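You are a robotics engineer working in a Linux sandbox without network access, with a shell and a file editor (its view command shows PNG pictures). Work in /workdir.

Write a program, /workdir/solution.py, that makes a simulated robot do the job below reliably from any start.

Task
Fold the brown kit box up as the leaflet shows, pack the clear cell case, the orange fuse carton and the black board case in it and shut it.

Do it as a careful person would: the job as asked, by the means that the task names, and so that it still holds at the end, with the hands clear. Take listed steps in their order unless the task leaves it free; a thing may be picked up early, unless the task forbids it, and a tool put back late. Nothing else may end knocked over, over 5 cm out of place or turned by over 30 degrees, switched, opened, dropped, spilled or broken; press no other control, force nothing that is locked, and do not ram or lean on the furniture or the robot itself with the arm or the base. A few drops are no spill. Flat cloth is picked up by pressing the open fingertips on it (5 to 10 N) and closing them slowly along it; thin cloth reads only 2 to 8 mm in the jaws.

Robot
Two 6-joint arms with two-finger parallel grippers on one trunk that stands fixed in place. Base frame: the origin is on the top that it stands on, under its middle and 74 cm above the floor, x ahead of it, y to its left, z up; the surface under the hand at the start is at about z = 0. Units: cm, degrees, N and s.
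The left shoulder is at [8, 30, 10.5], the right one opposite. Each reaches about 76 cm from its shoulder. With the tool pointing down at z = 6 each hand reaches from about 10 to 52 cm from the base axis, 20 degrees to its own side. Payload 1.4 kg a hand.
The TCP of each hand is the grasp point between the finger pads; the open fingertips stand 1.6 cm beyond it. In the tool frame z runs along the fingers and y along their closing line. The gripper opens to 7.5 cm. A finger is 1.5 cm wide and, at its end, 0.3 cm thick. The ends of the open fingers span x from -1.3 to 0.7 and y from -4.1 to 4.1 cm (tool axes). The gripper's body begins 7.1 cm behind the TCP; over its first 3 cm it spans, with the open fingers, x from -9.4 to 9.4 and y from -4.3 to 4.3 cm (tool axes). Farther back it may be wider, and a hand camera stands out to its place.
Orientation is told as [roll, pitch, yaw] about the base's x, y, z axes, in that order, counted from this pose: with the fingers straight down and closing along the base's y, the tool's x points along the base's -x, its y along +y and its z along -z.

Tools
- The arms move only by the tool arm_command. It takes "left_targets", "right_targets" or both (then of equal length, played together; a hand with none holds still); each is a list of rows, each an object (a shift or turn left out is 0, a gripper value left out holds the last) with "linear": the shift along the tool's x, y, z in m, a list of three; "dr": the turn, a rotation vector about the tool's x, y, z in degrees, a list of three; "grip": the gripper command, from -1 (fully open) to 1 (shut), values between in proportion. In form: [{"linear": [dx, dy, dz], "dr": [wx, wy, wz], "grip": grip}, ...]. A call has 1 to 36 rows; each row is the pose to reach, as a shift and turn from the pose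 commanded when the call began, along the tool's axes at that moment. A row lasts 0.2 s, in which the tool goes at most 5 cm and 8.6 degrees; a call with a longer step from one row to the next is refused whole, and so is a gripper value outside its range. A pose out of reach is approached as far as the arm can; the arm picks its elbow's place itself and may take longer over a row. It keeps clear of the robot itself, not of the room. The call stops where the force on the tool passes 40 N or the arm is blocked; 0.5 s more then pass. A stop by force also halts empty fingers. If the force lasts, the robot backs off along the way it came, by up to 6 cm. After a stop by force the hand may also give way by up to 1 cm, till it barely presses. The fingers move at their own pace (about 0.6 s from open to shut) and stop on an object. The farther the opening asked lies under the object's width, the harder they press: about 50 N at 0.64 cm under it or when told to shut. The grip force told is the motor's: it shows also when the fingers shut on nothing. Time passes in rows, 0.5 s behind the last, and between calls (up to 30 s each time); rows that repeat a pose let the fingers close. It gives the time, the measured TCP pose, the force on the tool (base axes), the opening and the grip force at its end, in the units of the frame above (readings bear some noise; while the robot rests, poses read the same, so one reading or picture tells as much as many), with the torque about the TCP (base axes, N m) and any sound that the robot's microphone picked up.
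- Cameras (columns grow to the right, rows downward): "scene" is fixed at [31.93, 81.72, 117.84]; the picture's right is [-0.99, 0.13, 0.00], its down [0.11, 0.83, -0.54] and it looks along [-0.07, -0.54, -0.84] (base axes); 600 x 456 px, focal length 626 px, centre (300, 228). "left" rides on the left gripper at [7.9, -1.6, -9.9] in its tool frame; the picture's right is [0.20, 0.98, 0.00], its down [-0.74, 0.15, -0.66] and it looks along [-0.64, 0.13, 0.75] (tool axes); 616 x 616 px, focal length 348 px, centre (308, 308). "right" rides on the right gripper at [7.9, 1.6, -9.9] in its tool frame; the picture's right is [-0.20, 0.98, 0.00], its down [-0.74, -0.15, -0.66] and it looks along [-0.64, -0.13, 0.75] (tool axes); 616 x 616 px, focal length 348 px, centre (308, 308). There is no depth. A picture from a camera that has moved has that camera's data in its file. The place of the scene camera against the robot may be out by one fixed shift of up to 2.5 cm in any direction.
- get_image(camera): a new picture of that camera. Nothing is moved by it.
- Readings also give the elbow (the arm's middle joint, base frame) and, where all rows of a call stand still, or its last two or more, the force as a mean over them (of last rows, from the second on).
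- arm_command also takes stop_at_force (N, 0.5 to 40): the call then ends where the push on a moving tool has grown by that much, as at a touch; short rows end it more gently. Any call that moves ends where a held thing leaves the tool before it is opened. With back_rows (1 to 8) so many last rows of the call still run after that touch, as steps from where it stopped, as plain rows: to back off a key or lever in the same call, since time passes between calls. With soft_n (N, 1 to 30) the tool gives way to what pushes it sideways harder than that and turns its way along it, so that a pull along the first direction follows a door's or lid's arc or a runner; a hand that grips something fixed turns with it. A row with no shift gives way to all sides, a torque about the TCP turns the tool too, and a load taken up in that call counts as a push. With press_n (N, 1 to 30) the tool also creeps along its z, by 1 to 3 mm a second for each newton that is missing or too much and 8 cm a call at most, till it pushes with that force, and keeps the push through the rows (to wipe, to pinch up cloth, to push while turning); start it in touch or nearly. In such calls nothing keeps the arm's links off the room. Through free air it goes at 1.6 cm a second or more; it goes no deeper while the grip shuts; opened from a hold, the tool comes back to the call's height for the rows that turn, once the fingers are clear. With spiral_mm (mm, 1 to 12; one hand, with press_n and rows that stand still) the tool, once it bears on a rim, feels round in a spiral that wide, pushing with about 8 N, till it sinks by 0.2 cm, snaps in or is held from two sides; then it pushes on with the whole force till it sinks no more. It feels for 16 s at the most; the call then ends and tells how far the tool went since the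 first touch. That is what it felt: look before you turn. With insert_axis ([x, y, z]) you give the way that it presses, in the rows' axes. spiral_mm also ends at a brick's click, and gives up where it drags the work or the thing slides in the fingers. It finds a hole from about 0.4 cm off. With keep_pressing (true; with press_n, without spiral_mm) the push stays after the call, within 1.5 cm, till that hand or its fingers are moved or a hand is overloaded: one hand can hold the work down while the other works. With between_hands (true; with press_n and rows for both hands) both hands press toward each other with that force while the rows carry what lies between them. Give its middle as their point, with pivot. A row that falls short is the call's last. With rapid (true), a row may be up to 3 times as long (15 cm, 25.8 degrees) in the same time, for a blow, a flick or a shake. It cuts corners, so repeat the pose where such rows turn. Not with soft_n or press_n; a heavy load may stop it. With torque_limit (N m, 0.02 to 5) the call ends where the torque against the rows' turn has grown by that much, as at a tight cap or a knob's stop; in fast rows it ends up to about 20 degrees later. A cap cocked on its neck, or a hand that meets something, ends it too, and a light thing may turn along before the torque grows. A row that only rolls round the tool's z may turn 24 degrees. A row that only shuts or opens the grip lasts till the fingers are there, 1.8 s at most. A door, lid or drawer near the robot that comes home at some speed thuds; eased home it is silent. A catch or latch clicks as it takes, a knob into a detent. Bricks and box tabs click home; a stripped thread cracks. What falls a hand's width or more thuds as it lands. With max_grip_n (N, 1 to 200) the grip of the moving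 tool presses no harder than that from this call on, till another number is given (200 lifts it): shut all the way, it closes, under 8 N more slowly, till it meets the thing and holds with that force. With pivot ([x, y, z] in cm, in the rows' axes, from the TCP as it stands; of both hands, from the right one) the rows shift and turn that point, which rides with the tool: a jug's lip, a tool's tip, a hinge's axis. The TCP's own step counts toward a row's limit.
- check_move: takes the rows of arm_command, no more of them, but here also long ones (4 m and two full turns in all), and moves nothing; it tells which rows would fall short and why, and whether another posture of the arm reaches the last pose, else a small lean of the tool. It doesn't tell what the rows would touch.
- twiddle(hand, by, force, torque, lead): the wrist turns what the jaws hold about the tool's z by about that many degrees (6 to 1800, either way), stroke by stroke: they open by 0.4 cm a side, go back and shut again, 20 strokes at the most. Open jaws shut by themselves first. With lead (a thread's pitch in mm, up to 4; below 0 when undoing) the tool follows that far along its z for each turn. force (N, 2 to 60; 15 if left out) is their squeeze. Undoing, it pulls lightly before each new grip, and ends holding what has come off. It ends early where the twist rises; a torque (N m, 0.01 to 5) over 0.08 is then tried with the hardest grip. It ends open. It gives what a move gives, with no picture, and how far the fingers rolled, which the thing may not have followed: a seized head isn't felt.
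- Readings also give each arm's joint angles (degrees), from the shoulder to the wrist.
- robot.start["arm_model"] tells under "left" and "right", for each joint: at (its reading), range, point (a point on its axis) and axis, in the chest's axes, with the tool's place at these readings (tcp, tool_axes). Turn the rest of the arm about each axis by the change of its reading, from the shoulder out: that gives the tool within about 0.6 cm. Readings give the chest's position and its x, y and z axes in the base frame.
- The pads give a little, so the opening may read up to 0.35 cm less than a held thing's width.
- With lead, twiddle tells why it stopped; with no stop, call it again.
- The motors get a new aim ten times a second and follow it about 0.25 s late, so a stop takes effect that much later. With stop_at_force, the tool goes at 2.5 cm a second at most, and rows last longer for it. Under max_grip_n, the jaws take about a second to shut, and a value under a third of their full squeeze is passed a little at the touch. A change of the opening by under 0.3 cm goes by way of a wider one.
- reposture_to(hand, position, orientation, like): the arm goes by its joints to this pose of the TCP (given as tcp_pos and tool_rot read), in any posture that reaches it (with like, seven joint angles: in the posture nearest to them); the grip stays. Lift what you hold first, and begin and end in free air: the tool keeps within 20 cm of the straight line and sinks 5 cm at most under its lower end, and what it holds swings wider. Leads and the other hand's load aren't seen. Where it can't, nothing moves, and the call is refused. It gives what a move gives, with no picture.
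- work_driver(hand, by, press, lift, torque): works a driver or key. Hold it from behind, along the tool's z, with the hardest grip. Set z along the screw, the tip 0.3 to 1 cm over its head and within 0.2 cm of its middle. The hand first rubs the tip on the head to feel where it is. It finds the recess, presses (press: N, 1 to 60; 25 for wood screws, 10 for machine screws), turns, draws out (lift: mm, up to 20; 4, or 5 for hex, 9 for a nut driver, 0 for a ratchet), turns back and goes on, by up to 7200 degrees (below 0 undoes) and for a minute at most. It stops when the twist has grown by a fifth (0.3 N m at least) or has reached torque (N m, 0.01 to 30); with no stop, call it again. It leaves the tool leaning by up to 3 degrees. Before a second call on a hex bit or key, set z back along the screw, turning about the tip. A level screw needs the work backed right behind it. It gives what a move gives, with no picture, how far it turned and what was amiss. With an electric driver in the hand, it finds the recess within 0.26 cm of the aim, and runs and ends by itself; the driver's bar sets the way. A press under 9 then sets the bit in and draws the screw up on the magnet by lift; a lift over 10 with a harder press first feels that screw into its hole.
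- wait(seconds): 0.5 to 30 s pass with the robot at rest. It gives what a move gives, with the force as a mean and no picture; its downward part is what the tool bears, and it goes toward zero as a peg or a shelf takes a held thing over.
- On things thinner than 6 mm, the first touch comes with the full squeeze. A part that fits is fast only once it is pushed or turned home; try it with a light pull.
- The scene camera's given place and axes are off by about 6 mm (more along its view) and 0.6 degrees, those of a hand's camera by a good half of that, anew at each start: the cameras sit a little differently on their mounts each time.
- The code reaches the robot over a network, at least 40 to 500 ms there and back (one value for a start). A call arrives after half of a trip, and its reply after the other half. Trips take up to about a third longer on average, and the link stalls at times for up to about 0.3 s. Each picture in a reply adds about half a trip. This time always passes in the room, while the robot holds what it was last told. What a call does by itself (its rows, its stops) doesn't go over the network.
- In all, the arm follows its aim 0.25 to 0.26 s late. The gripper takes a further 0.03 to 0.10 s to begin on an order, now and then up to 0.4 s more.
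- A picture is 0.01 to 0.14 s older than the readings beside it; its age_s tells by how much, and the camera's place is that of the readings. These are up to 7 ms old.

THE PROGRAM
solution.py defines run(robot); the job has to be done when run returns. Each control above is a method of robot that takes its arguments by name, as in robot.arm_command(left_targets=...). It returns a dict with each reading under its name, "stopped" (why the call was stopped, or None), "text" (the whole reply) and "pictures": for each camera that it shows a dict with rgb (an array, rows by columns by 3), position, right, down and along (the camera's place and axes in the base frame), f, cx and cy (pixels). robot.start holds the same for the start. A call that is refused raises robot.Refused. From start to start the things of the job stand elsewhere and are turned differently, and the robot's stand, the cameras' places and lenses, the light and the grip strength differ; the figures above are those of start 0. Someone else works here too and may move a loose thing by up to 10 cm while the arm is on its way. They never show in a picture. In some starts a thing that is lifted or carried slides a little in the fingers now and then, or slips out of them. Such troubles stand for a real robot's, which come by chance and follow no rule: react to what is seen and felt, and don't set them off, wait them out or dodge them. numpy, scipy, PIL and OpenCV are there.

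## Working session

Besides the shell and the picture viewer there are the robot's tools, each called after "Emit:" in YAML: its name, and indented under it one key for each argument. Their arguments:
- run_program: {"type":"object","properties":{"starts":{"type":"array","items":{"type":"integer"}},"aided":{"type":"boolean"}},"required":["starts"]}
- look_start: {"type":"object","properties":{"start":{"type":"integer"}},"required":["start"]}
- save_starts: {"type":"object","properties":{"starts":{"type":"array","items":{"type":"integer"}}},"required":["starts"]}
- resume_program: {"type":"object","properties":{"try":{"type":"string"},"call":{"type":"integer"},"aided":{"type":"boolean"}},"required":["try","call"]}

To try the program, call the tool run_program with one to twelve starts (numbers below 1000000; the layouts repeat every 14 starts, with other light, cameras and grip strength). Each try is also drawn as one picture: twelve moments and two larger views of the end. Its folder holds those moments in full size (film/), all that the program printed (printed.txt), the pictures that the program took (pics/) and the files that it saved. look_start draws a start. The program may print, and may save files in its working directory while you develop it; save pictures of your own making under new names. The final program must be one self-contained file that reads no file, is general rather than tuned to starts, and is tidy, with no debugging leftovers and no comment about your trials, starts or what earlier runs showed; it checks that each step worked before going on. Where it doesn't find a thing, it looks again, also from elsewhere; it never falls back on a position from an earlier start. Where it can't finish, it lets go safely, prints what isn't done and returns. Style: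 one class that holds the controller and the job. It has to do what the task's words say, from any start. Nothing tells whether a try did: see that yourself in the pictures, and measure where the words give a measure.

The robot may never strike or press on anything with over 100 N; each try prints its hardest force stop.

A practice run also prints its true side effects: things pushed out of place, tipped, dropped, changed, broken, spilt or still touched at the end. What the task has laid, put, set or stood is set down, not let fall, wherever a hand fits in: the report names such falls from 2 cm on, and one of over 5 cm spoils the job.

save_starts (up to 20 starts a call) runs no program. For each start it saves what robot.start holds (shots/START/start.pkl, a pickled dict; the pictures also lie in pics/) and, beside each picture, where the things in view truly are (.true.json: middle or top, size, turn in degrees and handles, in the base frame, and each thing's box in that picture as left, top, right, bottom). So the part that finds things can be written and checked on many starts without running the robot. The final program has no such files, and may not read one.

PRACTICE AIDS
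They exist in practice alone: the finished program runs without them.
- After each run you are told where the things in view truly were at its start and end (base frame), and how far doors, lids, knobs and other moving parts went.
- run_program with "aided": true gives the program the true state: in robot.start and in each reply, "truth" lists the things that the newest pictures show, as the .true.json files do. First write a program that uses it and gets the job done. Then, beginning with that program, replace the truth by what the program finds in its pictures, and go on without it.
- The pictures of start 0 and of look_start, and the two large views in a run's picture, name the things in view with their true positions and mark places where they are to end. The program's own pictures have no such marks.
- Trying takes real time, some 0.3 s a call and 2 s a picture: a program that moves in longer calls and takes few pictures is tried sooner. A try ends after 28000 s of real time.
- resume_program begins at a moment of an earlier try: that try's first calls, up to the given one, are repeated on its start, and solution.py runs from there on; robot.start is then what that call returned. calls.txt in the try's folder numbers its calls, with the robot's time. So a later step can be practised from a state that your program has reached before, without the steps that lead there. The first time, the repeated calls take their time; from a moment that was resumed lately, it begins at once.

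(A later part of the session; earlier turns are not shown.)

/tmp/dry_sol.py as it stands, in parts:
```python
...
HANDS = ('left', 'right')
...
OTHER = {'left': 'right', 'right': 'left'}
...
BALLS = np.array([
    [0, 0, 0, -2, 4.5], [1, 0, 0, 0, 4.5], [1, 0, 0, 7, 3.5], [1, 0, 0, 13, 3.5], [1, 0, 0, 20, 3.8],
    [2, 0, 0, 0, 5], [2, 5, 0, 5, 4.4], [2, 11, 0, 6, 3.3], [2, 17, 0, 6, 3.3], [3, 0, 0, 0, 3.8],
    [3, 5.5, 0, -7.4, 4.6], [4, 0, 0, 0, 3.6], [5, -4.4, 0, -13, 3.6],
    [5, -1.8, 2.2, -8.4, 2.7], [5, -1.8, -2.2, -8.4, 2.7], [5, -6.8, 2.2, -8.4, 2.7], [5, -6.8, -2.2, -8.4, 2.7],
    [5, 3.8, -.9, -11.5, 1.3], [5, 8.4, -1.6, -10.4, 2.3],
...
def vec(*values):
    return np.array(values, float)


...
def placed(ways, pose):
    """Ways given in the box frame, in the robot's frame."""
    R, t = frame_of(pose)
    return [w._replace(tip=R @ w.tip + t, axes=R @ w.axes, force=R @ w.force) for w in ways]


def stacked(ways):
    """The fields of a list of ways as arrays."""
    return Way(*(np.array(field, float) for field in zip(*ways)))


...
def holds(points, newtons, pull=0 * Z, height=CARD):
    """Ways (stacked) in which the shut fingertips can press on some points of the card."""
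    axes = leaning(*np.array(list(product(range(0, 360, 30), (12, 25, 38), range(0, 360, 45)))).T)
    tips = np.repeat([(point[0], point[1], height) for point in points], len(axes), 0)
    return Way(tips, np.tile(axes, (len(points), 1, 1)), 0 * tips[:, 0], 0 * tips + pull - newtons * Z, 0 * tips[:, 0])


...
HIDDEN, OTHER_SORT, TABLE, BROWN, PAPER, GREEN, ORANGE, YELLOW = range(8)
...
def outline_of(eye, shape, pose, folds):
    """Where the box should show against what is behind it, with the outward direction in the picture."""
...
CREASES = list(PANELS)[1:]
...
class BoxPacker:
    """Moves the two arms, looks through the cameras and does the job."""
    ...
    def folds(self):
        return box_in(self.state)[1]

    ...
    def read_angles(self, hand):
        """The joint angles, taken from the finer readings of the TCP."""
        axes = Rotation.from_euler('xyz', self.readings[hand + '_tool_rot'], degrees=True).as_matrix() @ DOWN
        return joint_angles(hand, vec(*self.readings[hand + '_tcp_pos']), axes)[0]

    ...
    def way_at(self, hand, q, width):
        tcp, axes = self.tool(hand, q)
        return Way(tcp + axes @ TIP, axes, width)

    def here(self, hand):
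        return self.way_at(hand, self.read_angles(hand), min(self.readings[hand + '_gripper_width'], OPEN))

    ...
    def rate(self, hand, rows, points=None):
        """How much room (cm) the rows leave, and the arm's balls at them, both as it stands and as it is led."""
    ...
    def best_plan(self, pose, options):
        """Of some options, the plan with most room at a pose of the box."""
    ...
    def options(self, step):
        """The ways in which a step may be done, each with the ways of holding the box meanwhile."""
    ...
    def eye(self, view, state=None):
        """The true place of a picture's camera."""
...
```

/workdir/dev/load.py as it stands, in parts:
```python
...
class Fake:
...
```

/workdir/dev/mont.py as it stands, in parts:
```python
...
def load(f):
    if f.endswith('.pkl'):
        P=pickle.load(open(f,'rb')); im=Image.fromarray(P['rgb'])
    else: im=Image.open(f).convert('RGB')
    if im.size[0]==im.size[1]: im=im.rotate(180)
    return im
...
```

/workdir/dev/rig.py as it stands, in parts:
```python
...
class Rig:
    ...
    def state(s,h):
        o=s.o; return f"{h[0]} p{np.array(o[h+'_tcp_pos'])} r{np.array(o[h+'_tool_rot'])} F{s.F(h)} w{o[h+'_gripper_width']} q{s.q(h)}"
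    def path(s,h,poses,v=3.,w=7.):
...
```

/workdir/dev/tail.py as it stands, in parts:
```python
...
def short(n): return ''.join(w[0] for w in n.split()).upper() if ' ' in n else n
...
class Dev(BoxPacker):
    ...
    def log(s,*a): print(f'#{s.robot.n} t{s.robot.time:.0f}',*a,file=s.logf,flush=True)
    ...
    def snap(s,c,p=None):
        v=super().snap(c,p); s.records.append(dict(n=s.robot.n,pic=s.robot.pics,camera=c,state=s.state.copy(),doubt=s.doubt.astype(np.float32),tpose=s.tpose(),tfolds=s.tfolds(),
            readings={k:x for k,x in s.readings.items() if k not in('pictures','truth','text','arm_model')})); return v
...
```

```bash
cd /workdir; cat dev/load.py; cat > dev/over.py <<'E'
"""overlay of the believed outline on a logged picture: over.py RUNDIR CALL [CALL..] -> /tmp/over.png"""
import sys; exec(open('/workdir/dev/load.py').read())
def record(d,n): return [r for r in pickle.load(open(d+'/records.pkl','rb')) if r['n']==n][0]
def view_of(d,n):
    r=record(d,n); g=BoxPacker(Fake(0)); g.state[:]=r['state']; g.doubt=r['doubt'].astype(float); g.readings=r['readings']
    g.wanted={h:g.read_angles(h) for h in HANDS}; g.aim={h:g.here(h) for h in HANDS}
    f=sorted(glob.glob(d+f"/pics/*_{r['camera']}.png")); f=min(f,key=lambda x:abs(int(os.path.basename(x)[:3])-n))
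    p=json.load(open(f[:-3]+'json')); p['rgb']=cv2.imread(f)[...,::-1].copy()
    if r['camera']=='scene' or 'position' not in p: p={**json.load(open(d+f"/pics/000_{r['camera']}.json")),**p}
    return g,r,p,f
if __name__=='__main__':
    out=[]
    for a in sys.argv[1:]:
        k,n=a.split(':'); g,r,p,f=view_of('runs/'+k,int(n)); v=g.snap(r['camera'],p); im=p['rgb'].copy()
        im[v.sorts==HIDDEN]//=2
        o=outline_of(g.eye(v),v.sorts.shape,g.pose,g.folds)
        for x in o.pixels: cv2.circle(im,tuple(map(int,x)),2,(255,0,0),-1)
        print(f,{short(k):(round(g.folds[k]),round(r['tfolds'].get(k,-99))) for k in CREASES if abs(g.folds[k])>3})
        out.append(cv2.resize(im,(500,500)))
    cv2.imwrite('/tmp/over.png',np.hstack(out)[...,::-1])
E
ls runs/075_start8/pics | sed -n '1,12p' | tr '\n' ' '; cat runs/075_start8/pics/000_left.json; python3 dev/over.py 075_start8:236 075_start2:165 075_start2:641 2>&1 | tail -5
```

```text
import glob,pickle,json,time,sys
for _f in [None]:
    _src=''.join(open(f).read() for f in sorted(glob.glob('/workdir/src/*.py')))
    exec(compile(_src,'/workdir/build.py','exec')); open('/workdir/build.py','w').write(_src)
np.set_printoptions(precision=2,suppress=True,linewidth=170)
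class Fake:
    def __init__(s,k): s.start=pickle.load(open(f'/workdir/shots/{k}/start.pkl','rb'))
def truths(k):
    T={}
    for f in glob.glob(f'/workdir/shots/{k}/pics/*.true.json'):
        J=json.load(open(f))
        for t in (J if isinstance(J,list) else J['things']): T[t['name']]=t
    return T
def blocks_of(T):
    B=[]
    if 'leaflet' in T: t=T['leaflet']; B.append(block(t['centre'],t['yaw'],t['size'],22))
    if 'parts bin' in T: t=T['parts bin']; B.append(block(t['centre'],t['yaw'],t['size']))
    return B
000_left.json 000_left.png 000_right.json 000_right.png 000_scene.json 000_scene.png 007_scene.json 007_scene.png 012_left.json 012_left.png 016_left.json 016_left.png {"position": [31.89, 27.99, 21.69], "right": [-0.2032, 0.9791, -0.0074], "down": [0.7494, 0.1605, 0.6424], "along": [0.6301, 0.1249, -0.7664], "f": 347.8, "cx": 308.0, "cy": 308.0, "age_s": 0.104}                                                           ~~~^^^^^^^^^^^^^^^^^^^^^^^^^^^^^^^^^^^^^^^^^^^^^^^^^^^^
  File "/workdir/dev/over.py", line 7, in <lambda>
    f=sorted(glob.glob(d+f"/pics/*_{r['camera']}.png")); f=min(f,key=lambda x:abs(int(os.path.basename(x)[:3])-n))
                                                                                      ^^
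NameError: name 'os' is not defined. Did you mean: 'cos'? Or did you forget to import 'os'?
```

```bash
cd /workdir; sed -i '1s/.*/import glob,pickle,json,time,sys,os/' dev/load.py; echo "def short(n): return ''.join(w[0] for w in n.split()).upper() if ' ' in n else n" >> dev/load.py; python3 dev/over.py 075_start8:236 075_start2:165 075_start13:195 2>&1 | tail -5
```

```text
runs/075_start8/pics/236_left.png {'LS': (91, 86), 'LFE': (-9, -10), 'LBE': (-8, -10), 'RS': (82, 74), 'RFE': (-23, -19), 'RBE': (-24, -20)}
runs/075_start2/pics/165_left.png {'RS': (88, 111), 'RFE': (12, -8), 'RBE': (-8, -8)}
runs/075_start13/pics/173_left.png {'LS': (46, 46), 'LBE': (-7, -5), 'RS': (87, 96), 'RFE': (-14, -45), 'RBE': (-17, -45)}
```

View /tmp/over.png

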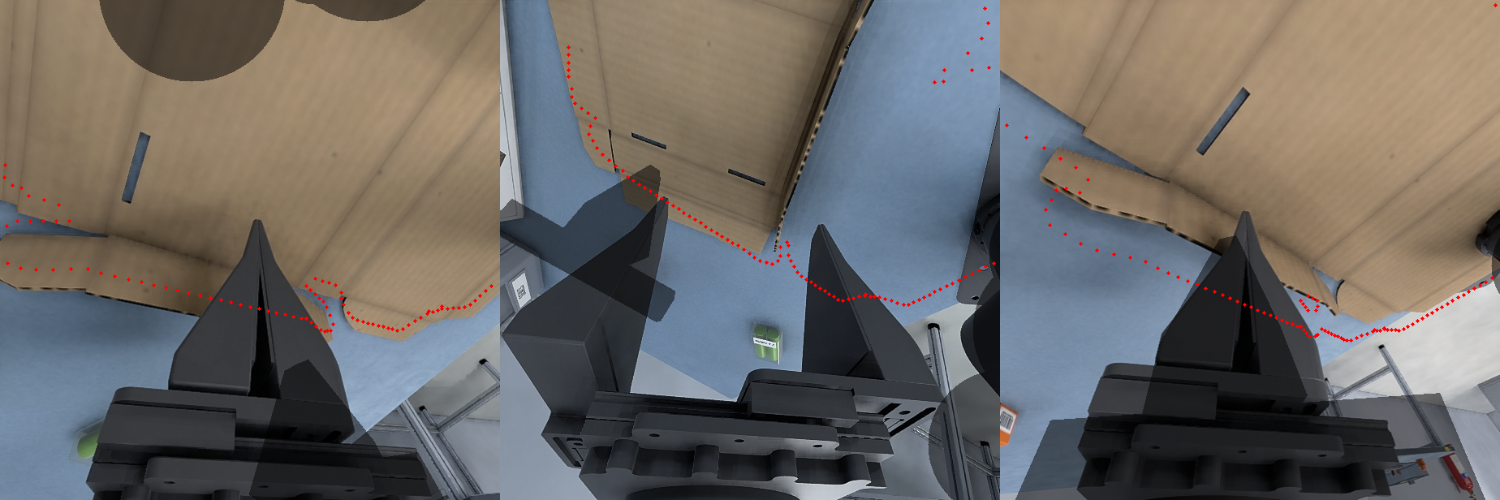

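```bash
cd /workdir; cat >> dev/load.py <<'E'
def ckpt(run,step):
    g=BoxPacker(Fake(0)); d=pickle.load(open(glob.glob(f'/workdir/runs/{run}/ckpt{step:02d}_*')[0],'rb')); g.state[:]=d.pop('state'); d.pop('last'); g.__dict__.update(d); g.readings=dict(g.readings)
    g.aim={h:g.way_at(h,g.wanted[h],0.) for h in HANDS}; return g
E
cat > /tmp/t.py <<'E'
exec(open('/workdir/dev/load.py').read())
import re
for k in (5,7,0,2):
    L=open(f'/workdir/runs/075_start{k}/log.txt').read()
    for m in list(re.finditer(r'PLAN left front ear \[(.*?)\](.*)',L))[-1:]:
        g=ckpt(f'075_start{k}',8); g.pose=vec(*map(float,m[1].split())); print(k,m[1],m[2])
        p=g.best_plan(g.pose,g.options('left front ear')); o=OTHER[p.hand]
        print(p.room,p.holds[0].tip,p.holds[0].axes[:,2])
        H=g.rate(o,stacked(placed(p.holds,g.pose)))[1][1,0]
        A=g.rate(p.hand,stacked(placed(p.stages['back']+p.stages['square'],g.pose)))[1][1]
        D=np.linalg.norm(A[:,:,None]-H[None,None],axis=-1)-BALLS[:,4][:,None]-BALLS[:,4]
        print([(round(d.min(),1),)+tuple(map(int,np.unravel_index(d.argmin(),d.shape))) for d in D])
E
python3 /tmp/t.py; ls exp | tr '\n' ' '; grep -l check_move exp/*.py
```

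```text
5  22.1  17.9 134.6  1.4 left [-7.7 12.8  4.9] [-0.3 -0.4 -0.9] 0 hold[-9.   0.   0.3][ 0.4 -0.  -0.9]
1.4583997031871967 [-9.   0.   0.3] [ 0.42 -0.   -0.91]
[(np.float64(4.2), 19, 18), (np.float64(4.1), 21, 14), (np.float64(3.9), 10, 6), (np.float64(2.0), 10, 6), (np.float64(5.9), 10, 5), (np.float64(7.0), 10, 5), (np.float64(7.2), 10, 5), (np.float64(6.9), 10, 5), (np.float64(5.9), 10, 5)]
7  19.   16.  127.8  1.2 left [-7.5 13.   4.9] [ 0.1 -0.4 -0.9] 0 hold[-9.   0.   0.3][ 0.4 -0.  -0.9]
1.3849382985727798 [-9.   0.   0.3] [ 0.62 -0.   -0.79]
[(np.float64(4.6), 21, 13), (np.float64(4.5), 21, 13), (np.float64(4.7), 10, 5), (np.float64(2.4), 10, 6), (np.float64(6.8), 10, 5), (np.float64(7.9), 10, 4), (np.float64(8.0), 10, 5), (np.float64(7.9), 10, 4), (np.float64(6.8), 10, 5)]
0  18.7  16.1 127.5  1.2 left [-7.5 13.   4.9] [ 0.1 -0.4 -0.9] 0 hold[-9.   0.   0.3][ 0.4 -0.  -0.9]
1.2771310695559175 [-9.   0.   0.3] [ 0.42 -0.   -0.91]
[(np.float64(3.2), 21, 14), (np.float64(2.6), 21, 14), (np.float64(2.7), 21, 14), (np.float64(2.1), 9, 6), (np.float64(6.6), 9, 5), (np.float64(7.4), 10, 3), (np.float64(7.6), 9, 5), (np.float64(7.5), 9, 5), (np.float64(6.7), 9, 5)]
2  26.1  21.  105.1  1.7 left [-7.5 13.   4.9] [ 0.  -0.3 -1. ] 0 hold[-9.   0.   0.3][ 0.5  0.3 -0.8]
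1.682016130410083 [-9.   0.   0.3] [ 0.53  0.31 -0.79]
[(np.float64(3.4), 10, 7), (np.float64(3.2), 10, 6), (np.float64(3.4), 10, 5), (np.float64(1.8), 10, 6), (np.float64(10.5), 18, 15), (np.float64(8.9), 18, 15), (np.float64(8.1), 18, 15), (np.float64(8.7), 18, 15), (np.float64(10.4), 18, 15)]
e1.py e10.py e11.py e12.py e13.py e14.py e15.py e16.py e17.py e2.py e3.py e4.py e5.py e6.py e7.py e8.py e9.py exp/e1.py
exp/e3.py
```

```bash
cd /workdir; ls; wc -l src/*.py dev/*
```

```text
build.py
dev
exp
pics
runs
shots
solution.py
src
start0
tab.py
    190 src/00_head.py
    422 src/05_box.py
    204 src/06_pictures.py
     57 src/07_state.py
    313 src/10_motion.py
    195 src/20_plans.py
    266 src/30_eyes.py
    151 src/35_views.py
    214 src/40_shift.py
    250 src/50_job.py
    109 dev/D9.pkl
    539 dev/E9.pkl
      0 dev/__pycache__
     94 dev/bound.pkl
    368 dev/box_071.py
      5 dev/build.sh
      0 dev/cal9_left.pkl
      0 dev/cal9_right.pkl
     31 dev/dry.py
      4 dev/dryall.sh
     51 dev/flat.py
     36 dev/kin.py
      7 dev/kp.py
      4 dev/leaflets.pkl
      3 dev/leaflets2.pkl
     22 dev/load.py
     15 dev/mont.py
     54 dev/ops.py
     20 dev/over.py
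    316 dev/ramp_old.py
     66 dev/rig.py
     83 dev/rig2.py
      9 dev/scan.py
     31 dev/show.py
    104 dev/sim.py
     17 dev/st.py
     21 dev/t1.py
     64 dev/t2.py
     28 dev/t3.py
     30 dev/t4.py
     14 dev/t5.py
    106 dev/tail.py
    166 dev/tail_071.py
    163 dev/tail_old.py
    132 dev/tail_ramp.py
     22 dev/top.py
     19 dev/why.py
   5015 total
```

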